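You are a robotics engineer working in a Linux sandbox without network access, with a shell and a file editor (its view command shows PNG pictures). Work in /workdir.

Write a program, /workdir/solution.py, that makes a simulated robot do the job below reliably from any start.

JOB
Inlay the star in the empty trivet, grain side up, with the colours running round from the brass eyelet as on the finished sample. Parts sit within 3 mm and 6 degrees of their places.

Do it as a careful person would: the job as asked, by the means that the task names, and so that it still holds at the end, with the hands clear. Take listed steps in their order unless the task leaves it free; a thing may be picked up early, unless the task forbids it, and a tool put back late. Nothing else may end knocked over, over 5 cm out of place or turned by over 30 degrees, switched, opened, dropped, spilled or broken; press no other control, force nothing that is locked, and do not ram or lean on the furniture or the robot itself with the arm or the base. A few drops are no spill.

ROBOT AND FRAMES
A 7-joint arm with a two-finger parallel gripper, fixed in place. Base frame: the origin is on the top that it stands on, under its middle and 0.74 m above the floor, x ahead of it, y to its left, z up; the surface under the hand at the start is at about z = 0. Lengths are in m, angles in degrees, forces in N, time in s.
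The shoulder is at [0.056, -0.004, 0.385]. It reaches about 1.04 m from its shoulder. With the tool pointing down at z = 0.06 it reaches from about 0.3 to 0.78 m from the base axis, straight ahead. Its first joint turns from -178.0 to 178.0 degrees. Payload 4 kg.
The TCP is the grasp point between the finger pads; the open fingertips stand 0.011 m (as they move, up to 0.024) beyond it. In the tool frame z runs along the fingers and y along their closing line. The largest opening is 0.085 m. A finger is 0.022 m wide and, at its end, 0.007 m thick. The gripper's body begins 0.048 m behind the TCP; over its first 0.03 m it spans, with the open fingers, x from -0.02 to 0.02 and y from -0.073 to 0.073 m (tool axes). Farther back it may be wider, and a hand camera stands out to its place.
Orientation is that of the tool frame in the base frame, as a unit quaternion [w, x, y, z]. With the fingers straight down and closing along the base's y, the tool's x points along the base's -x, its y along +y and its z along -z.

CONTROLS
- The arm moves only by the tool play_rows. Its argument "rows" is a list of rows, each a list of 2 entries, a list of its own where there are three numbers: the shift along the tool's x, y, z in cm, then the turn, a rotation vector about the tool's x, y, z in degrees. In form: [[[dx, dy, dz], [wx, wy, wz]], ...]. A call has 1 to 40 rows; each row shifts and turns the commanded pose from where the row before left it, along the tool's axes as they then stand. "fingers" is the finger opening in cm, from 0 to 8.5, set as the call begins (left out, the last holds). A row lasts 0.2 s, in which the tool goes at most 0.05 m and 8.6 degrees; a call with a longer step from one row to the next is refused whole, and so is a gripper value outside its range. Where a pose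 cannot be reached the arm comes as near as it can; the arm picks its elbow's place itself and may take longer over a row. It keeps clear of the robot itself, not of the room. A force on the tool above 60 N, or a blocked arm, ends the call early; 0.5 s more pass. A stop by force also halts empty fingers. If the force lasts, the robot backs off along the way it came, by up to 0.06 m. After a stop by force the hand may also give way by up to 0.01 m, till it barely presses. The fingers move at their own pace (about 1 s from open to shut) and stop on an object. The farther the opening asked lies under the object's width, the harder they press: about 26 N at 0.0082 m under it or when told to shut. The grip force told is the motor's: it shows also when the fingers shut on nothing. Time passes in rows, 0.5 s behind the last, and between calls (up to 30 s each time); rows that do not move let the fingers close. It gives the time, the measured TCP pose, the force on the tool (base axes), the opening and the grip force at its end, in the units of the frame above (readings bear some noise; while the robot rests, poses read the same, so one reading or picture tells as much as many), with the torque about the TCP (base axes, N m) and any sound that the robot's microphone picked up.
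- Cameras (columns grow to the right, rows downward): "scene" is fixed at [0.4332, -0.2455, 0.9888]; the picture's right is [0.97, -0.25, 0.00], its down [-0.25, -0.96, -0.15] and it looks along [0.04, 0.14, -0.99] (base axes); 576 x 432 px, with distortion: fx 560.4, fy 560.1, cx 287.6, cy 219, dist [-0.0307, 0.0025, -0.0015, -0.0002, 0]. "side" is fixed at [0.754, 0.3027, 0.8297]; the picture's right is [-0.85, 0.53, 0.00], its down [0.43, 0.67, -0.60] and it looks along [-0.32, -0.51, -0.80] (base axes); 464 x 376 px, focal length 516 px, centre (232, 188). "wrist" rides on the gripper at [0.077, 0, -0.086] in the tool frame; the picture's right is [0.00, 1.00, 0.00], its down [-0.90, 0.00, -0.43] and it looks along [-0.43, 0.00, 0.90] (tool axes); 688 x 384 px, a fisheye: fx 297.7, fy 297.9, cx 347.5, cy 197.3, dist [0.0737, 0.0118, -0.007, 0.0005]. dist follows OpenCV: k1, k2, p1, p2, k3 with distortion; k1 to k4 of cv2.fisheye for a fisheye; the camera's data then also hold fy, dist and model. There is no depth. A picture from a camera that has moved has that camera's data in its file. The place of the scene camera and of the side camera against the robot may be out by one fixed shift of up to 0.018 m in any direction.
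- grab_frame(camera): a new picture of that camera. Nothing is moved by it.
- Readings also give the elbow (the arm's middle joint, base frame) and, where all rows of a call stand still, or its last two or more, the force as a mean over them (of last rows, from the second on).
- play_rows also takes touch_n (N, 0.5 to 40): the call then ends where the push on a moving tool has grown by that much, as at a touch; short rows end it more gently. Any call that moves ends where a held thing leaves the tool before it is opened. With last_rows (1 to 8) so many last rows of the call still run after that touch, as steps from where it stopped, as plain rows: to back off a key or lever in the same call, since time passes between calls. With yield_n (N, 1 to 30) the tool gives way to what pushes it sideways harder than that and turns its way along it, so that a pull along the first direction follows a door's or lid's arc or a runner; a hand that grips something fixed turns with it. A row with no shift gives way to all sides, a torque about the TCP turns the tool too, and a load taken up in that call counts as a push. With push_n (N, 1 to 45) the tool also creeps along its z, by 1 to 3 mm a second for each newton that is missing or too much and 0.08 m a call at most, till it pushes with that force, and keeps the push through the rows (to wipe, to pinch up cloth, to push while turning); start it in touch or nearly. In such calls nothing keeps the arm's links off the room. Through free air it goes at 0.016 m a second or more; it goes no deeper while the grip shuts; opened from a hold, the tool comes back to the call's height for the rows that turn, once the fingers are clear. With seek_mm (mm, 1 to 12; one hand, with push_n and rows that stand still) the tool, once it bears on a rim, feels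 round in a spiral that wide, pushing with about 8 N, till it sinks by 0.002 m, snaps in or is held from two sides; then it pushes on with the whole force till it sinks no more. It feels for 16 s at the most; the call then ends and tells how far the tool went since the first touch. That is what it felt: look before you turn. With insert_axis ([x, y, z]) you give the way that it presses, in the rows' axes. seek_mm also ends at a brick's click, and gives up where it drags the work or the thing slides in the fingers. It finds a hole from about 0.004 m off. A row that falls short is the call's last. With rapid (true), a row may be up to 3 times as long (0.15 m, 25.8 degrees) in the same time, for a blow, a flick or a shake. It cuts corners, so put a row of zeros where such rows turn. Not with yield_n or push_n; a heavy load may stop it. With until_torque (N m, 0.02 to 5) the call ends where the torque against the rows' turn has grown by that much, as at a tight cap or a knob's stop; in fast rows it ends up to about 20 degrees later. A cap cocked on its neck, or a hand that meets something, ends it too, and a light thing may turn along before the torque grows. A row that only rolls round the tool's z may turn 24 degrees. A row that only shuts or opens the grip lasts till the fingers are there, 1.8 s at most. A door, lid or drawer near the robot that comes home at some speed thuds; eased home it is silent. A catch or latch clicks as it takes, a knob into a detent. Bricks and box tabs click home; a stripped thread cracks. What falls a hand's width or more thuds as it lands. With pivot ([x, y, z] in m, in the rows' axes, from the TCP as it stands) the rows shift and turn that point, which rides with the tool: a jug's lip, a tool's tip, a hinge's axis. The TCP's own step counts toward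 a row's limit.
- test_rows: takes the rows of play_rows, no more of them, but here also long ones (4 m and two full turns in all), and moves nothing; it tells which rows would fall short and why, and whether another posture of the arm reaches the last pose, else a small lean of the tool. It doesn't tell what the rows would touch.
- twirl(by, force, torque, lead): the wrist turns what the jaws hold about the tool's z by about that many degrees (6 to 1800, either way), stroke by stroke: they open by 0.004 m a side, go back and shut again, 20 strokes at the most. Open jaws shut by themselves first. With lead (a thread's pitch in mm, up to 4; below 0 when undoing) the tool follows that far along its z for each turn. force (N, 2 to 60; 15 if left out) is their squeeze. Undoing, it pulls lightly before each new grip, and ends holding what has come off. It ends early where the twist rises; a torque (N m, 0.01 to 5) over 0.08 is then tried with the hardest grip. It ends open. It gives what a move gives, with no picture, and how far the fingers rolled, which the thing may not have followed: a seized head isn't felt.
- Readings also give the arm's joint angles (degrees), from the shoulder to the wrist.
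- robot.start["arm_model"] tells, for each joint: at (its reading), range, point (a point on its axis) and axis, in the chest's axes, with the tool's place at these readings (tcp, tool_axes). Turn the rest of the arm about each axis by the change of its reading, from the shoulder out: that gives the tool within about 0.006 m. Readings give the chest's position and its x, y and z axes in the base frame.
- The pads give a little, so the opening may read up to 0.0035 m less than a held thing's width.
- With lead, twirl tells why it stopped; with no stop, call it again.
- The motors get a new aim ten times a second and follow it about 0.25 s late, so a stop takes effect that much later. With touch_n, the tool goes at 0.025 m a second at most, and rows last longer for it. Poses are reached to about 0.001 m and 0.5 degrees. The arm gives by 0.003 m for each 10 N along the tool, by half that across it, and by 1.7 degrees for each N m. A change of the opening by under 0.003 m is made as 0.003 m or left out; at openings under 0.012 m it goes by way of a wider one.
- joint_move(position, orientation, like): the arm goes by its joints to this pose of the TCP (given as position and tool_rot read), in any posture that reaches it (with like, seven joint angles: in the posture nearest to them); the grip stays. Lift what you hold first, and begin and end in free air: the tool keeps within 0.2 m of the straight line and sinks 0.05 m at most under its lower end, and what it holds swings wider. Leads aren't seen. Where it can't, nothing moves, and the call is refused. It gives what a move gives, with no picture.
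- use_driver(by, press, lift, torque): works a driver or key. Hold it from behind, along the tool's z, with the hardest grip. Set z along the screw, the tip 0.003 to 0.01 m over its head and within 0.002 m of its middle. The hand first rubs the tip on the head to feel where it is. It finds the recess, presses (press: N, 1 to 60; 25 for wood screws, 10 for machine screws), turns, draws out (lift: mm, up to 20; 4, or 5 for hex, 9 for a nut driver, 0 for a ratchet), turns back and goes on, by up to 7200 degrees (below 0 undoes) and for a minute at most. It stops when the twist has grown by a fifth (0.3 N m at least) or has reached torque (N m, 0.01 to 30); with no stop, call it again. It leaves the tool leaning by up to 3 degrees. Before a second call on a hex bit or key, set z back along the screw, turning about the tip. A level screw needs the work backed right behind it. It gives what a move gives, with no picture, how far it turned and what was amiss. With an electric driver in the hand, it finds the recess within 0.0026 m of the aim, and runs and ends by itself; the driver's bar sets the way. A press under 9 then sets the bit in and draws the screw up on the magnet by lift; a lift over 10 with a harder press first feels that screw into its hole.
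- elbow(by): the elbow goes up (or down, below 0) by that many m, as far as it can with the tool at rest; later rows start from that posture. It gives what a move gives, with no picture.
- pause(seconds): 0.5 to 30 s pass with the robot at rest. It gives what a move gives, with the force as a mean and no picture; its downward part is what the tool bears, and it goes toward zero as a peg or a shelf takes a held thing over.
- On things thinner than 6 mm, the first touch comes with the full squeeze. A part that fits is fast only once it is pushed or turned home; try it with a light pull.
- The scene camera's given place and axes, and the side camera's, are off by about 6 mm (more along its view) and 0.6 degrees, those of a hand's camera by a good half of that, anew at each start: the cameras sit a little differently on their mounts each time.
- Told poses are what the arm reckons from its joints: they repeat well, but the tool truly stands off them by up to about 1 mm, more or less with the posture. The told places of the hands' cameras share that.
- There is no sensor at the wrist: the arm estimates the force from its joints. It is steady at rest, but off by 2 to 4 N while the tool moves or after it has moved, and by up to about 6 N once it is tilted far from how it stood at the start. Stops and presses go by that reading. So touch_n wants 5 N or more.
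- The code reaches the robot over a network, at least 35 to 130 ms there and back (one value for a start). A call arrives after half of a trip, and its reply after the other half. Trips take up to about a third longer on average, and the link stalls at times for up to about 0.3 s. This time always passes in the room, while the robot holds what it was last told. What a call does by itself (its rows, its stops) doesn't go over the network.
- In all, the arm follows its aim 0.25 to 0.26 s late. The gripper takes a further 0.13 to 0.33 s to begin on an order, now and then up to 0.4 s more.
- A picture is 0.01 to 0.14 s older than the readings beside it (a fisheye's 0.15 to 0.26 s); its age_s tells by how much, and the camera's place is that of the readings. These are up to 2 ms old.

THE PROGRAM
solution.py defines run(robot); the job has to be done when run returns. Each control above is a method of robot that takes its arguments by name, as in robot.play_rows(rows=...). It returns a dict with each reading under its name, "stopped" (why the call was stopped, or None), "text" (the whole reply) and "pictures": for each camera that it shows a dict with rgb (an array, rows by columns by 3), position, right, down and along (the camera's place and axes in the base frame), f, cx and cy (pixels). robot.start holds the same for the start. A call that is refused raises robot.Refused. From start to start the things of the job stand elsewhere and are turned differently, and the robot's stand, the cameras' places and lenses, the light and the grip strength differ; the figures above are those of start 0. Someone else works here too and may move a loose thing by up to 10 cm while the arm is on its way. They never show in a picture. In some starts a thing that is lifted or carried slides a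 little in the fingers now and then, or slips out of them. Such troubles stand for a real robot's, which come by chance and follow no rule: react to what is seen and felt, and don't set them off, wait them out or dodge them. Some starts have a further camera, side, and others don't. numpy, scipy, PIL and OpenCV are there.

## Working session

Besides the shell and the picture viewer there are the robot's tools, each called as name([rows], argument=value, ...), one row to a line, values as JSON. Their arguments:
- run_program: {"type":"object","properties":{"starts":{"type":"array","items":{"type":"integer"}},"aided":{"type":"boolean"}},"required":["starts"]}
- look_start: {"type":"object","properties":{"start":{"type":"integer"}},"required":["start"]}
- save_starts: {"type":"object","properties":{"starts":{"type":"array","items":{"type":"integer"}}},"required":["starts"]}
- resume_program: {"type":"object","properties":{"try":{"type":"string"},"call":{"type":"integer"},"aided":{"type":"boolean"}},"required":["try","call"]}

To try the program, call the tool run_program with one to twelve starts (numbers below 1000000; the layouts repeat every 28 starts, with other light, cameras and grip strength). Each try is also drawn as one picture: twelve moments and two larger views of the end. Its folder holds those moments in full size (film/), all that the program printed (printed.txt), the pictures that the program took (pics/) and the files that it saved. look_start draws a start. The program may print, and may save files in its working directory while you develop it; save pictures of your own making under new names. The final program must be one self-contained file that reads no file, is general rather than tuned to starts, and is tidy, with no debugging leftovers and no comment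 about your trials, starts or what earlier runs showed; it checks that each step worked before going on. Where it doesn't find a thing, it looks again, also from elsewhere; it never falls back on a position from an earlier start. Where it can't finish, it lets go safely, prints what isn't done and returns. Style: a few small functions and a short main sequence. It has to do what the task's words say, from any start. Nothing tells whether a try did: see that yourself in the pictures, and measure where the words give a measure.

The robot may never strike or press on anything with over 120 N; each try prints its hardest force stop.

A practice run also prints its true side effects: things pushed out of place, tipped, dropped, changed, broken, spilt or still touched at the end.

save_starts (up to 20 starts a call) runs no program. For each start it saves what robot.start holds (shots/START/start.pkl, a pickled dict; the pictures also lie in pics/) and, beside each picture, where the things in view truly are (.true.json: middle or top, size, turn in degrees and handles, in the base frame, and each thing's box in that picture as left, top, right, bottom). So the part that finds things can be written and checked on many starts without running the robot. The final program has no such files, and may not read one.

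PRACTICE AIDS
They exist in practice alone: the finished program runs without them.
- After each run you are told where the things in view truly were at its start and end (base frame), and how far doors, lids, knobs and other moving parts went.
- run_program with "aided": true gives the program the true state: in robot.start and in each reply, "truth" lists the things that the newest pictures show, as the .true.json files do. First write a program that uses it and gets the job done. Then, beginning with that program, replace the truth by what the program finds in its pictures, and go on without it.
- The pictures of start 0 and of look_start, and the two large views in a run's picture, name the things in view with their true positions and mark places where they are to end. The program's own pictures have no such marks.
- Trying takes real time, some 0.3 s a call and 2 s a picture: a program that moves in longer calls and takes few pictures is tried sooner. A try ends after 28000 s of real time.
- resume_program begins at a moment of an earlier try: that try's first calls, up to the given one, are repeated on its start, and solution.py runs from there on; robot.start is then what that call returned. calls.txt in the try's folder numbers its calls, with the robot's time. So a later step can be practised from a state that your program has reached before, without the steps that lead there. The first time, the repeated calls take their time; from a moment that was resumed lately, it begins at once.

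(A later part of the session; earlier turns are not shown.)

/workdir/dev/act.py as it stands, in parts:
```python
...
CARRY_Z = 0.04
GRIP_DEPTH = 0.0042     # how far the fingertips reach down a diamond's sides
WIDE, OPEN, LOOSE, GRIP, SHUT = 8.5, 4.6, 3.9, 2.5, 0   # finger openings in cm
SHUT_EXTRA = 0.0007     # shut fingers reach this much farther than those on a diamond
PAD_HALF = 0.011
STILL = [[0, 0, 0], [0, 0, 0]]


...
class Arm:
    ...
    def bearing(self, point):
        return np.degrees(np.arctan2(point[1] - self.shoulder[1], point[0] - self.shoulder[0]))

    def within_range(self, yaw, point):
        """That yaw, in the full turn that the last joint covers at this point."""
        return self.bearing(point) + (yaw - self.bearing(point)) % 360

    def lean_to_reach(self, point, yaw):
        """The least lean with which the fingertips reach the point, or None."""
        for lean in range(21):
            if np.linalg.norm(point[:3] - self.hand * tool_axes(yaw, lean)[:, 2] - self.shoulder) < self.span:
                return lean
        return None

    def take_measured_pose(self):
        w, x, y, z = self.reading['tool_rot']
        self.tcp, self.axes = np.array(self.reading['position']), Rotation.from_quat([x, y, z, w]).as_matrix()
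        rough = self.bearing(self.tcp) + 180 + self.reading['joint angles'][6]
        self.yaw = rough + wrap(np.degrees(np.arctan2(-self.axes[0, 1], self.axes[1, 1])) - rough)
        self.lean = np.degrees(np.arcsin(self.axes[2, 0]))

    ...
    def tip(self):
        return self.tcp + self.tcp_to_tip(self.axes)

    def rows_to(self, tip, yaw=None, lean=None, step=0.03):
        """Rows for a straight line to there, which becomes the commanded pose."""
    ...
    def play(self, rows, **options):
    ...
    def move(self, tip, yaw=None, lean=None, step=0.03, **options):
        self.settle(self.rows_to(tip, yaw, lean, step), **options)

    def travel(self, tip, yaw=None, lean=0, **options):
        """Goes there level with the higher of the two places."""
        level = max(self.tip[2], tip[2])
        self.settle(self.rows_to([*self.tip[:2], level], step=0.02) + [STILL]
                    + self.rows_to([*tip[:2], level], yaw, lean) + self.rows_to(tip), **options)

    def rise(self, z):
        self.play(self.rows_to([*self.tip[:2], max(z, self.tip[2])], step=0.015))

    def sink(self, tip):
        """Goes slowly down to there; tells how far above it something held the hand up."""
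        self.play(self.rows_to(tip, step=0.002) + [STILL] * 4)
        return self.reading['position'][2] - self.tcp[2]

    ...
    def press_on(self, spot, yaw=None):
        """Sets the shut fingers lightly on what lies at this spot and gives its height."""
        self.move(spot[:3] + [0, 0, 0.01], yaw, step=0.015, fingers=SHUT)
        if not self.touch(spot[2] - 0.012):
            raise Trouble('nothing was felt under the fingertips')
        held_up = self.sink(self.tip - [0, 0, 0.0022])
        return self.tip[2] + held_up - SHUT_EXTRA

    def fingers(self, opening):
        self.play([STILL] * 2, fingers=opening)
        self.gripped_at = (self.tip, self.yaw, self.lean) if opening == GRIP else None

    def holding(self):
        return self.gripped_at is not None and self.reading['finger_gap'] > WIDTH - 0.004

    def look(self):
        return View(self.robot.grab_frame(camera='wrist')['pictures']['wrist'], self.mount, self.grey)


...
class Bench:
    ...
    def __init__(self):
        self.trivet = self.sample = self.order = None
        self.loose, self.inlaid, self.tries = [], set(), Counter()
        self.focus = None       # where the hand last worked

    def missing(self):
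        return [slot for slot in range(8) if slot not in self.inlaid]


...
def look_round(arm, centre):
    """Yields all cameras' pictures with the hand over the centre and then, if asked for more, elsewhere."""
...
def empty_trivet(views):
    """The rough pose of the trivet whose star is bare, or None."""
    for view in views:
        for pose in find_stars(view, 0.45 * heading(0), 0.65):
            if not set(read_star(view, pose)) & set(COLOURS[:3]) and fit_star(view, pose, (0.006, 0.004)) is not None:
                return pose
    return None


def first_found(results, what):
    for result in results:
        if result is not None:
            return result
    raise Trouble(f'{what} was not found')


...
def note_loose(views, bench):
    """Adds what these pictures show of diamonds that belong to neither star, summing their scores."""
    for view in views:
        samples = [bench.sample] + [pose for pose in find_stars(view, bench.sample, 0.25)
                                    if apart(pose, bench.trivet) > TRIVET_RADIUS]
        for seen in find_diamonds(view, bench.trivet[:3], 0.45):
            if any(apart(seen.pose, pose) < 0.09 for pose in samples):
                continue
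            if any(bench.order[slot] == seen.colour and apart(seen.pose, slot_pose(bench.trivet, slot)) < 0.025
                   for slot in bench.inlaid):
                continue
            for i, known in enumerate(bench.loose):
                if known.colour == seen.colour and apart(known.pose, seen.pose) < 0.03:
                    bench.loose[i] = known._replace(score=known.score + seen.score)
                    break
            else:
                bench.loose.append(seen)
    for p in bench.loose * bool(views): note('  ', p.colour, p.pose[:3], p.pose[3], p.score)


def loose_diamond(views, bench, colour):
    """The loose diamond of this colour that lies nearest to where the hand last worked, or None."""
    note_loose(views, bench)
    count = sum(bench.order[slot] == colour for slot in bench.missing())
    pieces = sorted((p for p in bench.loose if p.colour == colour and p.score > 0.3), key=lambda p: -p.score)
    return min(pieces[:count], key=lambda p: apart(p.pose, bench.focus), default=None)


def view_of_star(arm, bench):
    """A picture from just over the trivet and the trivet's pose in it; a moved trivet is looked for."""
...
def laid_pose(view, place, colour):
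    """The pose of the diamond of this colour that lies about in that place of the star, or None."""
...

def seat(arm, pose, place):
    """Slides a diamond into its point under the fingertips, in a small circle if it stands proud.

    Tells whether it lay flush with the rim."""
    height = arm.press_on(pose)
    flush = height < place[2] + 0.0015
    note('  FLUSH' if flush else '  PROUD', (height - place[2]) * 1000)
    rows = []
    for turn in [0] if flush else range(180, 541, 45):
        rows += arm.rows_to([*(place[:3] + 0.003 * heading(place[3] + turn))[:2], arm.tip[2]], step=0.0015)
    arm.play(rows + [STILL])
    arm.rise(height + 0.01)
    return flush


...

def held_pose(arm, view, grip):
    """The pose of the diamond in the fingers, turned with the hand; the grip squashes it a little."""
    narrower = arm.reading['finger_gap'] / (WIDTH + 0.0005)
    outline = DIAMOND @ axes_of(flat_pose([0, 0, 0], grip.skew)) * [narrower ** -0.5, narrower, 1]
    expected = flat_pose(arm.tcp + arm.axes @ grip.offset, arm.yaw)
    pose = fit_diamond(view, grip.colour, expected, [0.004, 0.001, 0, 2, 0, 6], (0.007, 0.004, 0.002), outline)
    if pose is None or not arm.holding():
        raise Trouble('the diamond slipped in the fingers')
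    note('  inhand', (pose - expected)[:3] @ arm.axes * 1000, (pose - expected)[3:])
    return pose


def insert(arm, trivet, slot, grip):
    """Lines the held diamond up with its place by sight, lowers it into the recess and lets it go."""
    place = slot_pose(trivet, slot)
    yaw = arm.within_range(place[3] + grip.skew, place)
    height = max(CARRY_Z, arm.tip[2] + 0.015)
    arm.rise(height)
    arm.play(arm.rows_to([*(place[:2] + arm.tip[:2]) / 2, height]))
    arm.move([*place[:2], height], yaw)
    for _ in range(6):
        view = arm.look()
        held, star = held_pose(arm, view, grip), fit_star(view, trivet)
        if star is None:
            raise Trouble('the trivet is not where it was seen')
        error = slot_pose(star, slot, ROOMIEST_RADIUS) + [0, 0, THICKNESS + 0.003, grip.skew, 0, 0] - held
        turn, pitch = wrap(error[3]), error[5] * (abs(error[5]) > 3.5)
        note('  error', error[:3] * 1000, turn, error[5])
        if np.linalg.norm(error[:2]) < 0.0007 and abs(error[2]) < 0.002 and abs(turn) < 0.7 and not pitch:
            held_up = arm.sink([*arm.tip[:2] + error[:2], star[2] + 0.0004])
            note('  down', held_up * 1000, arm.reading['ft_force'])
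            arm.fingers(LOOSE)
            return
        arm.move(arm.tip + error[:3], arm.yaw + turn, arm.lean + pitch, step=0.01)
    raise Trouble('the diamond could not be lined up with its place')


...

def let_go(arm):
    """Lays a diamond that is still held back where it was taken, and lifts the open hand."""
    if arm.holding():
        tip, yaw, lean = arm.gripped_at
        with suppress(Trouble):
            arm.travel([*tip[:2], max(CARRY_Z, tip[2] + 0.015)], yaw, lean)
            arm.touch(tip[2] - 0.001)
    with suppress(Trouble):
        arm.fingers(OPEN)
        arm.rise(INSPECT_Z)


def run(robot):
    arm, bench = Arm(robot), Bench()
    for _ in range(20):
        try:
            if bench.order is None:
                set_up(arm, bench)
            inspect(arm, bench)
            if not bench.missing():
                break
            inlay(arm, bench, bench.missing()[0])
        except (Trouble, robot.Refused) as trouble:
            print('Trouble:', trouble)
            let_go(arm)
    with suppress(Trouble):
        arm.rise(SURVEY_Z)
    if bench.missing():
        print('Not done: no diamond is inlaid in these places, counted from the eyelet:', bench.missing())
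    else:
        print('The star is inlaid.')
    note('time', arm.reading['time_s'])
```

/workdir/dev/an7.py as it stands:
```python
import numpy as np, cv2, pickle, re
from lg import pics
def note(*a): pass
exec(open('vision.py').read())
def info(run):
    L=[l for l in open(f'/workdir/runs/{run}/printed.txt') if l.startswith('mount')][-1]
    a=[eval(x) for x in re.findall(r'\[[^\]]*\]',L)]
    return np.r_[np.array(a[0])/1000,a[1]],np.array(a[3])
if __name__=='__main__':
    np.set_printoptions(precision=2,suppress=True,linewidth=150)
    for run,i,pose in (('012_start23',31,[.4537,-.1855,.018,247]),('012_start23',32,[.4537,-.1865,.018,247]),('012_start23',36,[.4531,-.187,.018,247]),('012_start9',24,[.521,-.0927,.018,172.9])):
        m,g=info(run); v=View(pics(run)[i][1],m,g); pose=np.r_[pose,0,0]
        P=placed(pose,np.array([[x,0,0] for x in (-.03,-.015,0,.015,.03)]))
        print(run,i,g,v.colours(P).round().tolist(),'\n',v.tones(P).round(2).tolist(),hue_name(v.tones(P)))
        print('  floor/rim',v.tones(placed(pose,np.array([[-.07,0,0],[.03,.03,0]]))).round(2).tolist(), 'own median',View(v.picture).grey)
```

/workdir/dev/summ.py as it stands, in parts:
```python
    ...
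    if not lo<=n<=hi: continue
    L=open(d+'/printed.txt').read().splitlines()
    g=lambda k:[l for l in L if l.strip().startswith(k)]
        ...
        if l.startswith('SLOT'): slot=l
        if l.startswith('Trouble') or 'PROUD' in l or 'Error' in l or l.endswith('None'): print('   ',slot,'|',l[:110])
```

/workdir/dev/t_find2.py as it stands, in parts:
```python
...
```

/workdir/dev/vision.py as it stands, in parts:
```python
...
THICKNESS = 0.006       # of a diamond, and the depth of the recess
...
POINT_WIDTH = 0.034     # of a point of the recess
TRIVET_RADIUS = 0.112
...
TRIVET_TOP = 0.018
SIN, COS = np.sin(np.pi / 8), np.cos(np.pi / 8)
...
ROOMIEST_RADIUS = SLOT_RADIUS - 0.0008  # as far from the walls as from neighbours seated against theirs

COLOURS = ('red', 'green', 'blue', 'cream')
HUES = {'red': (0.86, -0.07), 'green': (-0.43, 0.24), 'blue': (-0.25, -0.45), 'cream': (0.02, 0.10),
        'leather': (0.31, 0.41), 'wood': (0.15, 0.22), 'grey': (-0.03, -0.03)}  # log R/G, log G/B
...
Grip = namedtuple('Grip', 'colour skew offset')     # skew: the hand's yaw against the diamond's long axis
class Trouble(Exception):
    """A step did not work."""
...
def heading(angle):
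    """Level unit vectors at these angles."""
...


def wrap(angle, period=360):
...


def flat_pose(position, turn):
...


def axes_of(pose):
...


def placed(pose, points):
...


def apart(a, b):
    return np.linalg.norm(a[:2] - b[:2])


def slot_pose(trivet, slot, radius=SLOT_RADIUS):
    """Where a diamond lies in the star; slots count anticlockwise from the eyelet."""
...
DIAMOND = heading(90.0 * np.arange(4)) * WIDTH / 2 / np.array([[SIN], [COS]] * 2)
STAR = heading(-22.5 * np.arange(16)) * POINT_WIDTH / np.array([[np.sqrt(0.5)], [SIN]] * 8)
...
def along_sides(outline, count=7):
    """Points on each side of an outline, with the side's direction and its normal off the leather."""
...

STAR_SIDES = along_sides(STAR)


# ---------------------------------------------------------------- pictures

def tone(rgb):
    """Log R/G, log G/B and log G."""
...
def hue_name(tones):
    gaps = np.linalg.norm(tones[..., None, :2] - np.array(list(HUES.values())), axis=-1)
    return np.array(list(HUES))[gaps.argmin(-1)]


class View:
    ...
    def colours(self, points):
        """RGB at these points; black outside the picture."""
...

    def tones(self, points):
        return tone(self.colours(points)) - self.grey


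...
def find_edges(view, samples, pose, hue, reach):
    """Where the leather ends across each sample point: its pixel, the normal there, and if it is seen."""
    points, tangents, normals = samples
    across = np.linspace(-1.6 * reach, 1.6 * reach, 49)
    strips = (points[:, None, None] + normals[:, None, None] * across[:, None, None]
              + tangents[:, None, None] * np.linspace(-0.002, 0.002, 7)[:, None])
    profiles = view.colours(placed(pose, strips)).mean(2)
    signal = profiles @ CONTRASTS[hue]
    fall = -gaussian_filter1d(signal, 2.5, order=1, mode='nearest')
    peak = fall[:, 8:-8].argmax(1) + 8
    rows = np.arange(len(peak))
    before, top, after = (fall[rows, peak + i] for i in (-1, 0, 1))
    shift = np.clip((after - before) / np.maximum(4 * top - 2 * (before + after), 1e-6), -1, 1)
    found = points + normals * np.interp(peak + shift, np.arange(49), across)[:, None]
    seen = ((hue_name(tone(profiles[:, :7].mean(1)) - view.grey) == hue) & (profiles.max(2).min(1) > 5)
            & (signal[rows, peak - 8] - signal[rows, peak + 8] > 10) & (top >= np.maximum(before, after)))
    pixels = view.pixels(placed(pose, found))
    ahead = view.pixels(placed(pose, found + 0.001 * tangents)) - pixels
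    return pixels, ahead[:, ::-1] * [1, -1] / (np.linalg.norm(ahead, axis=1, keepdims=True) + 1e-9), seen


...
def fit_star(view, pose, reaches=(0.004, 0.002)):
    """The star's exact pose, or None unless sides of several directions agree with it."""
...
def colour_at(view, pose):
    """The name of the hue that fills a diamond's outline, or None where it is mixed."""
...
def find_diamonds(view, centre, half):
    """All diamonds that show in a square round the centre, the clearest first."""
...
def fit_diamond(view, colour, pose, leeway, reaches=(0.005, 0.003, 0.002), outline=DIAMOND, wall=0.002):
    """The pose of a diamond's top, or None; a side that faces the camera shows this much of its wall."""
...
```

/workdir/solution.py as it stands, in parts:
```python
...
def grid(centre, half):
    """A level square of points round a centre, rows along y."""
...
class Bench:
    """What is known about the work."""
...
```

```bash
cd /workdir/dev && cp act.py act_v2.py && cp vision.py vision_v2.py && python3 - <<'E'
import re
v=open('vision.py').read()
v=v.replace('''    gaps = np.linalg.norm(tones[..., None, :2] - np.array(list(HUES.values())), axis=-1)
    return np.array(list(HUES))[gaps.argmin(-1)]
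''','''    """The nearest hue's name; glare may leave a dyed leather half as deep."""
    hues = np.r_[list(HUES.values()), 0.5 * np.array([HUES[colour] for colour in DYES])]
    return np.array([*HUES, *DYES])[np.linalg.norm(tones[..., None, :2] - hues, axis=-1).argmin(-1)]
''')
v=v.replace("COLOURS = ('red', 'green', 'blue', 'cream')","DYES = ('red', 'green', 'blue')\nCOLOURS = (*DYES, 'cream')")
v=v.replace('''    def tones(self, points):
        return tone(self.colours(points)) - self.grey
''','''    def balanced(self, rgb):
        """Tones without the colour cast; what burns out to white counts as cream."""
        tones = tone(rgb) - self.grey
        tones[(rgb[..., 1] > 245) & (rgb[..., 2] > 220), :2] = HUES['cream']
        return tones

    def tones(self, points):
        return self.balanced(self.colours(points))
''')
v=v.replace("hue_name(tone(profiles[:, :7].mean(1)) - view.grey)","hue_name(view.balanced(profiles[:, :7].mean(1)))")
v=v.replace('''TRIVET_RADIUS))
''','''TRIVET_RADIUS))
''')
v=v.replace('''def apart(a, b):
''','''def levelled(pose, turn=0):
    return flat_pose(pose[:3], pose[3] + turn)


def apart(a, b):
''')
v=v.replace('''STAR_SIDES = along_sides(STAR)
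''','''STAR_SIDES = along_sides(STAR)
LATTICE = np.stack(np.meshgrid(*[np.linspace(-1, 1, 15)] * 2), -1).reshape(-1, 2)
FACE = LATTICE @ [DIAMOND[0] + DIAMOND[1], DIAMOND[0] - DIAMOND[1]] / 2     # points all over a diamond
''')
open('vision.py','w').write(v)

a=open('act.py').read()
a=a.replace("WIDE, OPEN, LOOSE, GRIP, SHUT = 8.5, 4.6, 3.9, 2.5, 0   # finger openings in cm","WIDE, OPEN, GRIP, SHUT = 8.5, 4.0, 2.5, 0   # finger openings in cm")
a=a.replace("PAD_HALF = 0.011\n","PAD_HALF = 0.011\nFINGER_ROOM = LATTICE @ [[0.012, 0, 0], [0, 0.028, 0]]  # points under and between the open fingers\n")
a=a.replace("set(COLOURS[:3])","set(DYES)")
a=a.replace('''        self.move(spot[:3] + [0, 0, 0.01], yaw, step=0.015, fingers=SHUT)
''','''        self.rise(spot[2] + 0.01)
        self.move(spot[:3] + [0, 0, 0.01], yaw, step=0.015, fingers=SHUT)
''')
a=a.replace('''        self.play(self.rows_to([*self.tip[:2], max(z, self.tip[2])], step=0.015))
''','''        if self.tip[2] < z:
            self.play(self.rows_to([*self.tip[:2], z], step=0.015))
''')
a=a.replace('''        self.focus = None       # where the hand last worked

    def missing(self):
        return [slot for slot in range(8) if slot not in self.inlaid]
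''','''        self.slot = 0           # the one being filled
        self.focus = None       # where the hand last worked

    def missing(self):
        return [slot for slot in range(8) if slot not in self.inlaid]

    def is_inlaid(self, piece):
        places = [slot_pose(self.trivet, slot) for slot in self.inlaid if self.order[slot] == piece.colour]
        return any(apart(piece.pose, p) < 0.025 and abs(wrap(piece.pose[3] - p[3], 180)) < 15 for p in places)

    def raised(self, points):
        """Which points lie over the trivet's rim or over an inlaid diamond."""
        x, y, _ = np.moveaxis((points - self.trivet[:3]) @ axes_of(self.trivet), -1, 0)
        slot, angle = np.divmod(np.degrees(np.arctan2(y, x)) % 360, 45)
        radius, angle = np.hypot(x, y), np.radians(np.minimum(angle, 45 - angle))
        bare = (radius * np.sin(np.pi / 4 - angle) < POINT_WIDTH) & np.isin(slot, self.missing())
        return (radius * np.cos(angle) < TRIVET_RADIUS * COS) & ~bare
''')
a=a.replace('''            if any(apart(seen.pose, pose) < 0.09 for pose in samples):
                continue
            if any(bench.order[slot] == seen.colour and apart(seen.pose, slot_pose(bench.trivet, slot)) < 0.025
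                   for slot in bench.inlaid):
                continue
''','''            if bench.is_inlaid(seen) or any(apart(seen.pose, pose) < 0.09 for pose in samples):
                continue
''')
i=a.index('def seat('); j=a.index('def held_pose(')
a=a[:i]+'''def seat(arm, bench, slot, pose, place):
    """Slides a diamond into its point under the fingertips, in a small circle if it stands proud.

    It counts as inlaid if it lay flush with the rim."""
    proud = arm.press_on(pose) - place[2]
    note('  FLUSH' if abs(proud) < 0.0015 else '  PROUD', proud * 1000)
    if proud > -0.0015:
        rows = []
        for turn in [0] if proud < 0.0015 else range(180, 541, 45):
            rows += arm.rows_to([*(place[:3] + 0.003 * heading(place[3] + turn))[:2], arm.tip[2]], step=0.0015)
        arm.play(rows + [STILL])
    arm.rise(CARRY_Z)
    if abs(proud) < 0.0015:
        bench.inlaid.add(slot)


def inspect(arm, bench):
    """Checks the star by sight and seats the diamonds that lie only about in their places.

    While the diamond last fetched is astray it may hide inlaid ones, so these are not judged then."""
    for last in (False, False, False, True):
        view, trivet = view_of_star(arm, bench)
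        unseated, complete = [], not bench.missing()
        for slot in range(8) if bench.slot in bench.inlaid else bench.missing():
            place = slot_pose(trivet, slot)
            pose = laid_pose(view, place, bench.order[slot])
            if pose is None:
                if complete or colour_at(view, place) == 'wood':
                    bench.inlaid.discard(slot)
            elif slot not in bench.inlaid or apart(pose, place) > 0.0022 or abs(pose[3] - place[3]) > 4:
                bench.inlaid.discard(slot)
                unseated.append((slot, pose, place))
        if last or not unseated:
            return
        seat(arm, bench, *unseated[0])


# ---------------------------------------------------------------- a diamond that has slipped

def on_rim(bench, pose):
    """Whether a diamond lies on the rim or on inlaid diamonds, wholly or in part."""
    return pose[2] > TRIVET_TOP + 0.0015 and bench.raised(placed(levelled(pose), FACE)).any()


def support(bench, pose, shifts):
    """How far within its footing on the rim a diamond's middle lies after each shift."""
    face = placed(levelled(pose), FACE)
    reach = (face - pose[:3]) @ heading(22.5 * np.arange(16)).T
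    return np.where(bench.raised(face + shifts[..., None, :])[..., None], reach, -0.05).max(-2).min(-1)


def crowding(bench, pose, skew, shifts, scale=1.0):
    """The share of the fingers' room that the rim and inlaid diamonds take up after each shift."""
    return bench.raised(placed(levelled(pose, skew), scale * FINGER_ROOM) + shifts[..., None, :]).mean(-1)


def downhill(pose):
    """The level direction in which a clearly tilted diamond slopes down; zero for any other."""
    slope = axes_of(pose)[:, 2] * [1, 1, 0]
    return slope / np.linalg.norm(slope) if np.linalg.norm(slope) > 0.12 else np.zeros(3)


def lies_ready(bench, pose, skew):
    """Whether a diamond lies level and the fingers have room beside it."""
    if on_rim(bench, pose):
        return support(bench, pose, np.zeros(3)) > 0.003
    return not downhill(pose).any() and not crowding(bench, pose, skew, np.zeros(3))


def slide(arm, bench, pose, wish):
    """Drags a diamond under the fingertips wholly onto the rim, or else to where the fingers have room.

    Of the shifts that do so it takes the one nearest to the wish, and gives the new pose."""
    shifts = heading(10.0 * np.arange(36))[:, None] * np.arange(0, 0.06, 0.002)[:, None]
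    if on_rim(bench, pose):
        face = placed(levelled(pose), FACE)
        footing = face[bench.raised(face)]
        spot = footing[np.linalg.norm(footing - footing.mean(0), axis=1).argmin()] + [0, 0, 0.003]
        passable = bench.raised(spot + shifts)
        fault = np.maximum(0.012 - support(bench, pose, shifts), 0)
    else:
        spot = pose[:3]
        overlap = bench.raised(placed(levelled(pose), 0.97 * FACE) + shifts[..., None, :]).sum(-1)
        passable = overlap <= overlap[0, 0]
        fault = 0.1 * np.minimum(*(crowding(bench, pose, skew, shifts, 1.1) for skew in SKEWS))
    cost = np.where(np.cumprod(passable, 1), 20 * fault + np.linalg.norm(shifts - wish, axis=-1), np.inf)
    shift = shifts.reshape(-1, 3)[cost.argmin()]
    note('  SLIDE', 'rim' if on_rim(bench, pose) else 'low', 'at', (spot - pose[:3]) * 1000, 'by', shift * 1000, 'fault', fault[0, 0] * 1000, fault.ravel()[cost.argmin()] * 1000, 'to', (pose[:3] + shift) * 1000)
    height = arm.press_on(spot)
    arm.play(arm.rows_to(arm.tip + shift, step=0.002) + [STILL], push_n=6)
    arm.take_measured_pose()
    note('  slid', height * 1000, arm.tip[2] * 1000, arm.reading['ft_force'])
    arm.rise(CARRY_Z)
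    return flat_pose(pose[:3] + shift, pose[3])


# ---------------------------------------------------------------- handling the diamonds

def choose_grip(arm, bench, pose, other_sides):
    """The hand's yaw, lean and skew on a diamond: in reach, off the wrist's stops, the camera facing the work."""
    place, options = slot_pose(bench.trivet, bench.slot), []
    for skew in SKEWS:
        laying = arm.within_range(place[3] + skew, place)
        for half_turn in (0, 180):
            yaw = arm.within_range(pose[3] + skew + half_turn, pose)
            lean = arm.lean_to_reach(pose[:3] + [0, 0, 0.05], yaw)
            if lean is not None:
                cramped = sum(max(0, 40 - abs(wrap(y - arm.bearing(p)))) for y, p in ((yaw, pose), (laying, place)))
                outward = max(0, heading(yaw)[:2] @ (place[:2] - pose[:2]))
                cost = 10 * lean + cramped + 400 * outward + abs(yaw - laying) / 10
                options.append((cost + 300 * (not lies_ready(bench, pose, skew)), yaw, lean, skew))
    if not options:
        raise Trouble('a diamond lies out of reach')
    best = min(options)
    return min(options, key=lambda option: option[0] + 100 * (other_sides and option[3] == best[3]))[1:]


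def sight_diamond(view, bench, piece):
    """The pose of the diamond that was expected there."""
    for near in find_diamonds(view, piece.pose[:3], 0.1):
        if near.colour == piece.colour and apart(near.pose, piece.pose) < 0.06 and not bench.is_inlaid(near):
            pose = fit_diamond(view, piece.colour, near.pose, [0.004, 0.004, 0.004, 4, 3, 3])
            if pose is not None:
                return pose
    raise Trouble(f'the {piece.colour} diamond is not where it was seen')


def approach(arm, bench, piece, other_sides):
    """Brings the open fingers just over a diamond; gives its pose, by sight and touch, and the hand's skew."""
    pose = piece.pose
    for _ in range(2):
        yaw, lean, skew = choose_grip(arm, bench, pose, other_sides)
        note('pick', piece.colour, pose[:3], 'yaw', yaw, 'lean', lean, 'skew', skew)
        above = pose[:3] + [0, 0, 0.055]
        arm.travel([*(slot_pose(bench.trivet, bench.slot)[:2] + above[:2]) / 2, above[2]], yaw, lean, fingers=OPEN)
        arm.move(above)
        pose = sight_diamond(arm.look(), bench, piece._replace(pose=pose))
        turn = wrap(pose[3] + skew - yaw, 180)
        if abs(turn) < 20:
            break
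    pose[2] = arm.press_on(pose, yaw + turn)
    arm.rise(pose[2] + 0.006)
    arm.move(pose[:3] - 0.0003 * lean * heading(arm.yaw) + [0, 0, 0.006], fingers=OPEN)
    close = fit_diamond(arm.look(), piece.colour, pose, [0.003, 0.003, 0, 3, 3, 3])
    return pose if close is None else close, skew


def close_on(arm, pose):
    """Takes a diamond by the upper part of two parallel sides; tells whether the fingers hold it."""
    held_up = arm.sink(pose[:3] - 0.0003 * arm.lean * heading(arm.yaw) - [0, 0, GRIP_DEPTH + 0.0001 * arm.lean])
    if held_up < 0.0015:
        arm.fingers(GRIP)
    note('  top', pose[2], 'tilt', pose[4:], 'held up', held_up * 1000, 'gap', arm.reading['finger_gap'], arm.reading['finger_force'], 'j', arm.reading['joint angles'][2::2])
    if not arm.holding():
        note('  MISSED')
        arm.fingers(OPEN)
        arm.rise(CARRY_Z)
    return arm.holding()


def pick(arm, bench, piece):
    """Grips a diamond; one that lies badly, or that both pairs of sides fail on, is slid to a better place."""
    misses = 0
    for attempt in range(6):
        pose, skew = approach(arm, bench, piece, (bench.tries[bench.slot] + misses) % 2)
        if lies_ready(bench, pose, skew):
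            if close_on(arm, pose):
                return Grip(piece.colour, skew, (pose[:3] - arm.reading['position']) @ arm.axes * [1, 0, 1])
            misses += 1
            if misses % 2 == 0:
                pose = slide(arm, bench, pose, 0.02 * heading(135.0 * (bench.tries[bench.slot] + attempt)))
        else:
            wish = np.zeros(3) if on_rim(bench, pose) else 0.03 * downhill(pose)
            pose = slide(arm, bench, pose, wish + 0.004 * attempt * heading(135.0 * attempt))
        piece = piece._replace(pose=pose)
    raise Trouble(f'the fingers got no hold of the {piece.colour} diamond')


'''+a[j:]
a=a.replace("STILL = [[0, 0, 0], [0, 0, 0]]","SKEWS = (-22.5, 22.5)   # the hand's yaw against a diamond's long axis, for its two pairs of sides\nSTILL = [[0, 0, 0], [0, 0, 0]]")
i=a.index('def insert('); j=a.index('def let_go(')
a=a[:i]+'''def carry(arm, place, grip):
    """Takes the held diamond low over its place, and turns it on the second half of the way."""
    height = max(CARRY_Z, arm.tip[2] + 0.015)
    arm.rise(height)
    arm.play(arm.rows_to([*(place[:2] + arm.tip[:2]) / 2, height]))
    arm.move([*place[:2], height], arm.within_range(place[3] + grip.skew, place))


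def insert(arm, trivet, slot, grip):
    """Lines the held diamond up by sight, lowers it into the recess and lets it go; gives its place."""
    for _ in range(6):
        view = arm.look()
        held, star = held_pose(arm, view, grip), fit_star(view, trivet)
        if star is None:
            raise Trouble('the trivet is not where it was seen')
        error = slot_pose(star, slot, ROOMIEST_RADIUS) + [0, 0, THICKNESS + 0.003, grip.skew, 0, 0] - held
        turn, pitch = wrap(error[3]), error[5] * (abs(error[5]) > 3.5)
        note('  error', error[:3] * 1000, turn, error[5])
        if np.linalg.norm(error[:2]) < 0.0007 and abs(error[2]) < 0.002 and abs(turn) < 0.7 and not pitch:
            held_up = arm.sink([*arm.tip[:2] + error[:2], star[2] + 0.0004])
            note('  down', held_up * 1000, arm.reading['ft_force'])
            arm.fingers(OPEN)
            return slot_pose(star, slot)
        arm.move(arm.tip + error[:3], arm.yaw + turn, arm.lean + pitch, step=0.01)
    raise Trouble('the diamond could not be lined up with its place')


def next_diamond(arm, bench):
    """A loose diamond for the slot being filled; it is looked for anew unless this is the first try."""
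    colour = bench.order[bench.slot]
    piece = None if bench.tries[bench.slot] else loose_diamond([], bench, colour)
    if piece is None:
        bench.loose = []
        piece = first_found((loose_diamond(views, bench, colour) for views in look_round(arm, bench.trivet)),
                            f'a loose {colour} diamond')
    bench.loose = [other for other in bench.loose if other is not piece]
    return piece


def inlay(arm, bench):
    """Fetches a diamond of the right colour and lays it in the next slot."""
    if bench.slot in bench.inlaid:
        bench.slot = bench.missing()[0]
    try:
        piece = next_diamond(arm, bench)
        note('SLOT', bench.slot, 'try', bench.tries[bench.slot], 't', arm.reading['time_s'])
        grip = pick(arm, bench, piece)
        carry(arm, slot_pose(bench.trivet, bench.slot), grip)
        place = insert(arm, bench.trivet, bench.slot, grip)
        seat(arm, bench, bench.slot, place, place)
    finally:
        bench.tries[bench.slot] += 1
        bench.focus = arm.tip


'''+a[j:]
a=a.replace("inlay(arm, bench, bench.missing()[0])","inlay(arm, bench)")
open('act.py','w').write(a)
E
cat > debug.py <<'E'


def print(*a):
    with open('notes.txt', 'a') as f:
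        f.write(' '.join(map(str, a)) + '\n')


def note(*a):
    print(*[np.round(np.float64(x), 4 if np.abs(np.ravel(x)[:3]).max() < 1 else 2).tolist() if isinstance(x, (np.ndarray, float, np.floating)) else x for x in a])


_run = run


def run(robot):
    import pickle
    log = []
    wrist = [0]

    class Proxy:
        start, Refused = robot.start, robot.Refused

        def __getattr__(self, name):
            def call(**kw):
                r = getattr(robot, name)(**kw)
                log.append((name, kw, dict(r)))
                if kw.get('camera') == 'wrist':
                    print('    pic', wrist[0], 'call', len(log))
                    wrist[0] += 1
                return r
            return call
    try:
        _run(Proxy())
    finally:
        pickle.dump((dict(robot.start), log), open('log.pkl', 'wb'))
E
cat > drop.py <<'E'


_carry, _dropped, _rng = carry, Counter(), []


def carry(arm, place, grip):
    if not _rng:
        _rng.append(np.random.default_rng(int(abs(place[0]) * 1e7)))
    key = tuple(np.round(heading(place[3])[:2] + 0.001, 0)), int(wrap(place[3]) // 20)
    n = len(_dropped)
    if any(abs(wrap(place[3] - k)) < 10 for k in _dropped):
        return _carry(arm, place, grip)
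    _dropped[place[3]] = 1
    height = max(CARRY_Z, arm.tip[2] + 0.015)
    arm.rise(height)
    d = apart(place, arm.tip)
    left = _rng[0].uniform(0.005, min(d, DROP_RANGE))
    rows = arm.rows_to([*(place[:2] + arm.tip[:2]) / 2, height])
    half = len(rows)
    rows += arm.rows_to([*place[:2], height], arm.within_range(place[3] + grip.skew, place), step=0.015)
    f = 1 - left / d
    k = int(round(f * 2 * half if f < .5 else half + (f - .5) * 2 * (len(rows) - half)))
    k = max(k - 2, 1)
    try:
        arm.play(rows[:k])
        arm.play(rows[k:k + 4] + [STILL], fingers=6.0)
    finally:
        arm.reading = arm.robot.pause(seconds=0.5)
        arm.take_measured_pose()
        arm.gripped_at = None
    note('DROP left', left * 1000)
    raise Trouble('test drop')


DROP_RANGE = 0.17
E
cat > build.sh <<'E'
cd /workdir; cat dev/vision.py dev/act.py $1 dev/debug.py > solution.py
[ -n "$1" ] && sed -i 's/for _ in range(20):/for _ in range(30):/' solution.py
python3 -c "import solution"
E
sed -i "s#d+'/printed.txt'#d+'/notes.txt'#; s/if l.startswith('Trouble')/if l.startswith(('Trouble','  SLIDE','  MISSED','DROP'))/" summ.py
sed -i "s#/printed.txt#/notes.txt#" an7.py
sh build.sh dev/drop.py; python3 t_find2.py 0 6 2>&1 | tail -12
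```

```text
(no output)
```

```bash
cd /workdir/dev && cat t_find2.py; ls; tail -5 notes.txt 2>/dev/null; python3 - <<'E'
import numpy as np,cv2,sys
sys.path.insert(0,'/workdir')
import solution as S
b=S.Bench(); b.trivet=S.flat_pose([0,0,.018],10); b.inlaid={0,1,2}
im=b.raised(S.grid(np.zeros(3),.13))
for r in im[::5]: print(''.join('#' if x else '.' for x in r[::3]))
E
```

```text
import sys,time; sys.path.insert(0,'/workdir')
import solution as S
from solution import *
from stats import truth
S.note=lambda *a:None
for i in range(int(sys.argv[1]),int(sys.argv[2])):
    s,th=truth(i); th=th+truth(i%28)[1]; tv=[t for t in th if 'trivet' in t['name']]; o=f'{i}'
    for c,p in s['pictures'].items():
        t0=time.time(); v=View(p); e=empty_trivet([v]); o+=f' | {c} '+('-' if e is None else "notruth" if not tv else f'{apart(e,np.array(tv[0]["centre"]))*1000:.0f}')
        o+=' n%d'%len(find_stars(v,0.45*heading(0),.65))
        for q in sight_stars(v,0.45*heading(0),.6): o+=' '+''.join((x or '?')[0] if x!='grey' else 'y' for x in read_star(v,q))
    print(o,round(time.time()-t0,1))
act.py
act_old.py
act_v2.py
an1.py
an2.py
an3.py
an4.py
an5.py
an6.py
an7.py
ba.py
base.py
build.sh
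calls.py
col.py
crop.py
debug.py
drop.py
exp1.py
geo.py
lg.py
logm.py
mc1.py
mont.py
notes.txt
prof.py
stats.py
summ.py
t_find.py
t_find2.py
vision.py
vision_old.py
vision_v2.py
1 | scene 14 n2 wwwwwwww bgcrbgcr | wrist 1 n2 wwwwwwww | side 11 n2 wwwwwwww bgcrbgcr 1.8
2 | scene 19 n2 wwwwwwww bgcrbgcr | wrist 4 n1 | side 17 n2 wwwwwwww bgcrbgcr 1.8
3 | scene 11 n3 wwwwwwww wwwwwwww bgcrbgcr | wrist 11 n2 wwwwwwww bgcrbgcr | side 9 n2 bgcrbgcr 1.7
4 | scene 7 n2 wwwwwwww bgcrbgcr | wrist 8 n2 wwwwwwww | side 7 n2 wwwwwwww bgcrbgcr 1.7
5 | scene 10 n2 wwwwwwww bgcrbgcr | wrist 17 n2 wwyyyyww bgcrbgcr | side 9 n2 wwwwwwww bgcrbgcr 1.8
............................................
............................................
............................................
................###########.................
..............###################...........
...........########.##############..........
.........#########...########.#####.........
......############....#####...######........
......############.....#.....########.......
......#####......#...........##########.....
......######.................###########....
.....########.......................####....
.....#########....................######....
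.....#######....................########....
....######..........###################.....
....####.........######################.....
.....##################################.....
......#################################.....
.......###############################......
........##############################......
.........###########################........
..........#######################...........
............###################.............
.................###########................
............................................
............................................
............................................
```

run_program(starts=[9,4])

```text
start 9: the program ran to its end; ended at 1883 s after 962 calls; force stops 0; side effects: none; picture: runs/013_start9/film.png
truly, at the start (base frame, m): leather diamond middle [0.656, -0.207, 0.016], turned 16.0 degrees; leather diamond middle [0.634, 0.078, 0.016], turned 114.0 degrees; leather diamond middle [0.804, -0.089, 0.016], turned 16.0 degrees; leather diamond middle [0.752, 0.058, 0.016], turned 114.0 degrees; leather diamond middle [0.679, 0.126, 0.016], turned 114.0 degrees; leather diamond middle [0.73, -0.148, 0.016], turned 16.0 degrees; leather diamond middle [0.707, 0.01, 0.016], turned 114.0 degrees; leather diamond middle [0.581, -0.267, 0.016], turned 16.0 degrees; short inlay rest middle [0.693, 0.068, 0.007], turned 47.0 degrees; leather trivet middle [0.541, -0.074, 0.013], turned 45.0 degrees; finished sample middle [0.43, 0.165, 0.005], turned 50.0 degrees; long inlay rest middle [0.693, -0.178, 0.007], turned 39.0 degrees
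truly, at the end (base frame, m): leather diamond middle [0.559, -0.115, 0.015], turned 113.0 degrees; leather diamond middle [0.524, -0.115, 0.015], turned -112.0 degrees; leather diamond middle [0.584, -0.057, 0.015], turned -158.0 degrees; leather diamond middle [0.584, -0.091, 0.015], turned -23.0 degrees; leather diamond middle [0.524, -0.032, 0.015], turned 112.0 degrees; leather diamond middle [0.559, -0.032, 0.015], turned 67.0 degrees; leather diamond middle [0.5, -0.091, 0.015], turned 22.0 degrees; leather diamond middle [0.5, -0.056, 0.015], turned -22.0 degrees; leather trivet middle [0.542, -0.074, 0.013], turned 45.0 degrees; long inlay rest middle [0.711, -0.193, 0.007], turned 44.0 degrees; short inlay rest middle [0.715, 0.088, 0.007], turned 51.0 degrees; finished sample middle [0.43, 0.165, 0.005], turned 50.0 degrees; cap nut middle [0.23, -0.199, 0.01], turned -45.0 degrees; leather washer middle [0.185, -0.153, 0.004], turned -135.0 degrees

start 4: the program ran to its end; ended at 1960 s after 969 calls; force stops 0; side effects: none; picture: runs/013_start4/film.png
truly, at the start (base frame, m): leather diamond middle [0.548, -0.255, 0.016], turned 21.0 degrees; leather diamond middle [0.522, 0.035, 0.016], turned 114.0 degrees; leather diamond middle [0.687, -0.124, 0.016], turned 21.0 degrees; leather diamond middle [0.64, 0.015, 0.016], turned 114.0 degrees; leather diamond middle [0.568, 0.083, 0.016], turned 114.0 degrees; leather diamond middle [0.617, -0.189, 0.016], turned 21.0 degrees; leather diamond middle [0.595, -0.033, 0.016], turned 114.0 degrees; leather diamond middle [0.479, -0.32, 0.016], turned 21.0 degrees; leaflet middle [0.112, -0.48, 0.133], turned -135.0 degrees; long inlay rest middle [0.583, -0.222, 0.007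], turned 43.0 degrees; leather trivet middle [0.435, -0.109, 0.013], turned 45.0 degrees; cap nut middle [0.124, -0.234, 0.01], turned -45.0 degrees
truly, at the end (base frame, m): leather diamond middle [0.452, -0.151, 0.015], turned 112.0 degrees; leather diamond middle [0.417, -0.15, 0.015], turned -113.0 degrees; leather diamond middle [0.477, -0.092, 0.015], turned 23.0 degrees; leather diamond middle [0.476, -0.126, 0.015], turned 158.0 degrees; leather diamond middle [0.417, -0.067, 0.015], turned 112.0 degrees; leather diamond middle [0.451, -0.069, 0.015], turned 68.0 degrees; leather diamond middle [0.392, -0.127, 0.015], turned -158.0 degrees; leather diamond middle [0.393, -0.092, 0.015], turned -23.0 degrees; leather trivet middle [0.435, -0.109, 0.013], turned 45.0 degrees; short inlay rest middle [0.6, 0.043, 0.007], turned 54.0 degrees; long inlay rest middle [0.615, -0.246, 0.007], turned 51.0 degrees; finished sample middle [0.24, 0.131, 0.005], turned 72.0 degrees; cap nut middle [0.124, -0.234, 0.01], turned -45.0 degrees; leather washer middle [0.079, -0.189, 0.004], turned -135.0 degrees
```

```bash
cd /workdir/dev && python3 summ.py 13 | sed 's/SLOT //; s/ | Trouble: test drop//' | grep -v "^ *[0-9] try [0-9] t [0-9.]*$" | sed 's/\([0-9]\.[0-9]\)[0-9]*/\1/g' | cut -c1-150
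```

```text
== 013_start4 ['The star is inlaid.', 'time 1959.8'] lean [] finger 0.0
   down [0.9, 0.6, 0.6, 0.6, 0.4, 0.4, 0.4, 1.4] flush [0.5, 0.0, 0.4, 0.5, 0.6, 0.6, 0.5, 0.1] looks 18
    0 try 0 t 84.7 | DROP left 49.5
    1 try 0 t 208.2 | DROP left 152.8
    1 try 1 t 253.2 |   SLIDE low at [0.0, 0.0, 0.0] by [25.9, 15.0, 0.0] fault 9.7 0.0 to [580.4, -37.8, 14.5]
    1 try 1 t 253.2 |   SLIDE low at [0.0, 0.0, 0.0] by [22.9, 19.2, 0.0] fault 6.2 0.0 to [579.6, -31.6, 12.8]
    1 try 1 t 253.2 |   SLIDE low at [0.0, 0.0, 0.0] by [24.4, 8.8, 0.0] fault 3.1 0.0 to [583.7, -40.4, 12.3]
    1 try 1 t 253.2 |   SLIDE low at [0.0, 0.0, 0.0] by [32.1, 27.0, 0.0] fault 1.7 0.0 to [595.4, -23.8, 11.7]
    1 try 1 t 253.2 |   MISSED
    1 try 1 t 253.2 |   MISSED
    1 try 1 t 253.2 |   SLIDE low at [0.0, 0.0, 0.0] by [0.0, 20.0, 0.0] fault 0.0 0.0 to [566.2, -28.1, 6.4]
    1 try 1 t 253.2 | Trouble: the fingers got no hold of the green diamond
    2 try 0 t 537.5 | DROP left 32.6
    2 try 1 t 585.7 | Trouble: the cream diamond is not where it was seen
    2 try 2 t 625.5 | Trouble: the cream diamond is not where it was seen
    2 try 3 t 667.2 |   SLIDE rim at [-22.3, -2.8, 3.0] by [-25.6, 4.5, 0.0] fault 21.1 0.0 to [414.4, -113.0, 22.6]
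    3 try 0 t 760.8 | DROP left 102.0
    3 try 1 t 804.7 |   MISSED
    3 try 1 t 804.7 |   MISSED
    3 try 1 t 804.7 |   SLIDE low at [0.0, 0.0, 0.0] by [-0.0, -20.0, 0.0] fault 0.0 0.0 to [517.8, -242.9, 6.5]
    3 try 1 t 804.7 |   SLIDE low at [0.0, 0.0, 0.0] by [-12.1, 7.0, 0.0] fault 0.0 0.0 to [502.1, -234.5, 6.4]
    3 try 1 t 804.7 |   MISSED
    3 try 1 t 804.7 |   MISSED
    3 try 1 t 804.7 |   SLIDE low at [0.0, 0.0, 0.0] by [15.3, -12.8, 0.0] fault 0.0 0.0 to [521.0, -247.6, 6.3]
    3 try 1 t 804.7 |   MISSED
    3 try 1 t 804.7 | Trouble: the fingers got no hold of the red diamond
    3 try 2 t 1001.7 |   MISSED
    3 try 2 t 1001.7 |   MISSED
    3 try 2 t 1001.7 |   SLIDE low at [0.0, 0.0, 0.0] by [15.3, 12.8, 0.0] fault 0.0 0.0 to [535.7, -232.6, 6.2]
    3 try 2 t 1001.7 |   MISSED
    3 try 2 t 1001.7 |   MISSED
    3 try 2 t 1001.7 |   SLIDE low at [0.0, 0.0, 0.0] by [15.3, -12.8, 0.0] fault 0.0 0.0 to [552.5, -245.6, 6.3]
    3 try 2 t 1001.7 |   MISSED
    3 try 2 t 1001.7 |   MISSED
    3 try 2 t 1001.7 |   SLIDE low at [0.0, 0.0, 0.0] by [-12.8, -15.3, 0.0] fault 0.0 0.0 to [540.4, -261.1, 6.4]
    3 try 2 t 1001.7 | Trouble: the fingers got no hold of the red diamond
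    3 try 3 t 1219.0 |   MISSED
    3 try 3 t 1219.0 |   MISSED
    3 try 3 t 1219.0 |   SLIDE low at [0.0, 0.0, 0.0] by [-20.0, 0.0, 0.0] fault 0.0 0.0 to [517.9, -261.6, 6.4]
    4 try 0 t 1348.9 | DROP left 46.1
    5 try 0 t 1469.2 | DROP left 155.4
    5 try 1 t 1520.4 |   MISSED
    5 try 1 t 1520.4 |   MISSED
    5 try 1 t 1520.4 |   SLIDE low at [0.0, 0.0, 0.0] by [-0.0, -20.0, 0.0] fault 0.0 0.0 to [647.5, -143.8, 6.4]
    5 try 1 t 1520.4 |   MISSED
    5 try 1 t 1520.4 |   MISSED
    5 try 1 t 1520.4 |   SLIDE low at [0.0, 0.0, 0.0] by [-20.0, 0.0, 0.0] fault 0.0 0.0 to [628.4, -142.6, 6.3]
    6 try 0 t 1698.3 | DROP left 12.9
    7 try 0 t 1805.8 | DROP left 72.6
    7 try 1 t 1850.8 |   SLIDE rim at [4.6, -15.1, 3.0] by [-6.0, -10.3, 0.0] fault 9.9 0.0 to [469.9, -20.1, 23.7]
    7 try 1 t 1850.8 |   PROUD 5.2
== 013_start9 ['The star is inlaid.', 'time 1883.2'] lean ['14'] finger 0.0
   down [0.1, 0.7, 0.3, 0.7, 1.1, 0.3, 0.2] flush [0.3, 0.2, 0.3, 0.4, 0.1, 0.2, -0.1, 0.3] looks 16
    0 try 0 t 82.2 | DROP left 24.4
    0 try 1 t 143.8 |   SLIDE rim at [-39.3, 7.4, 3.0] by [-33.4, -5.9, 0.0] fault 45.8 0.0 to [482.3, -99.3, 21.7]
    1 try 0 t 231.9 | DROP left 109.0
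    2 try 0 t 343.0 | Trouble: stopped in row 5: the held thing left the tool; the commanded pose is now the measured one
    3 try 0 t 454.5 | DROP left 98.9
    3 try 1 t 498.3 |   SLIDE low at [0.0, 0.0, 0.0] by [19.2, -22.9, 0.0] fault 0.8 0.0 to [645.2, -199.7, 13.3]
    3 try 1 t 498.3 |   SLIDE low at [0.0, 0.0, 0.0] by [13.0, -22.5, 0.0] fault 0.4 0.0 to [639.8, -201.6, 12.4]
    3 try 1 t 498.3 |   MISSED
    3 try 1 t 498.3 |   MISSED
    3 try 1 t 498.3 |   SLIDE low at [0.0, 0.0, 0.0] by [-6.1, -5.1, 0.0] fault 0.0 0.0 to [618.4, -188.5, 6.0]
    3 try 1 t 498.3 |   MISSED
    3 try 1 t 498.3 |   MISSED
    3 try 1 t 498.3 |   SLIDE low at [0.0, 0.0, 0.0] by [10.2, 12.2, 0.0] fault 0.0 0.0 to [632.1, -175.0, 6.3]
    3 try 1 t 498.3 | Trouble: the fingers got no hold of the red diamond
    3 try 2 t 703.4 |   MISSED
    3 try 2 t 703.4 |   MISSED
    3 try 2 t 703.4 |   SLIDE low at [0.0, 0.0, 0.0] by [15.3, 12.8, 0.0] fault 0.0 0.0 to [648.2, -163.9, 6.0]
    3 try 2 t 703.4 |   MISSED
    3 try 2 t 703.4 |   MISSED
    3 try 2 t 703.4 |   SLIDE low at [0.0, 0.0, 0.0] by [15.3, -12.8, 0.0] fault 0.0 0.0 to [663.9, -178.5, 6.3]
    3 try 2 t 703.4 |   MISSED
    3 try 2 t 703.4 |   MISSED
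    3 try 2 t 703.4 |   SLIDE low at [0.0, 0.0, 0.0] by [-12.8, -15.3, 0.0] fault 0.0 0.0 to [650.4, -192.2, 6.3]
    3 try 2 t 703.4 | Trouble: the fingers got no hold of the red diamond
    3 try 3 t 913.0 |   MISSED
    3 try 3 t 913.0 |   MISSED
    3 try 3 t 913.0 |   SLIDE low at [0.0, 0.0, 0.0] by [-20.0, 0.0, 0.0] fault 0.0 0.0 to [633.0, -189.9, 6.2]
    4 try 0 t 1030.6 | Trouble: stopped in row 4: the held thing left the tool; the commanded pose is now the measured one
    4 try 1 t 1084.6 |   MISSED
    4 try 1 t 1084.6 |   MISSED
    4 try 1 t 1084.6 |   SLIDE low at [0.0, 0.0, 0.0] by [3.4, -19.7, 0.0] fault 0.0 0.0 to [678.0, -34.0, 6.1]
    4 try 1 t 1084.6 |   MISSED
    4 try 1 t 1084.6 |   MISSED
    4 try 1 t 1084.6 |   SLIDE low at [0.0, 0.0, 0.0] by [-7.6, 6.4, 0.0] fault 0.0 0.0 to [672.3, -14.5, 6.4]
    4 try 1 t 1084.6 |   MISSED
    4 try 1 t 1084.6 |   MISSED
    4 try 1 t 1084.6 |   SLIDE low at [0.0, 0.0, 0.0] by [0.0, 20.0, 0.0] fault 0.0 0.0 to [676.3, 3.0, 6.1]
    4 try 1 t 1084.6 | Trouble: the fingers got no hold of the blue diamond
    4 try 2 t 1283.1 |   MISSED
    4 try 2 t 1283.1 |   MISSED
    4 try 2 t 1283.1 |   SLIDE low at [0.0, 0.0, 0.0] by [15.3, 12.8, 0.0] fault 0.0 0.0 to [693.1, 12.6, 6.2]
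    4 try 2 t 1283.1 |   MISSED
    4 try 2 t 1283.1 |   MISSED
    4 try 2 t 1283.1 |   SLIDE low at [0.0, 0.0, 0.0] by [15.3, -12.8, 0.0] fault 0.0 0.0 to [708.8, -2.0, 6.2]
    4 try 2 t 1283.1 |   MISSED
    4 try 2 t 1283.1 |   MISSED
    4 try 2 t 1283.1 |   SLIDE low at [0.0, 0.0, 0.0] by [-12.8, -15.3, 0.0] fault 0.0 0.0 to [696.7, -14.9, 6.2]
    4 try 2 t 1283.1 | Trouble: the fingers got no hold of the blue diamond
    5 try 0 t 1553.2 | DROP left 10.6
    6 try 0 t 1668.5 | DROP left 58.8
    6 try 1 t 1713.1 | Trouble: stopped in row 7: the held thing left the tool; the commanded pose is now the measured one
    7 try 0 t 1777.6 | DROP left 56.8
```

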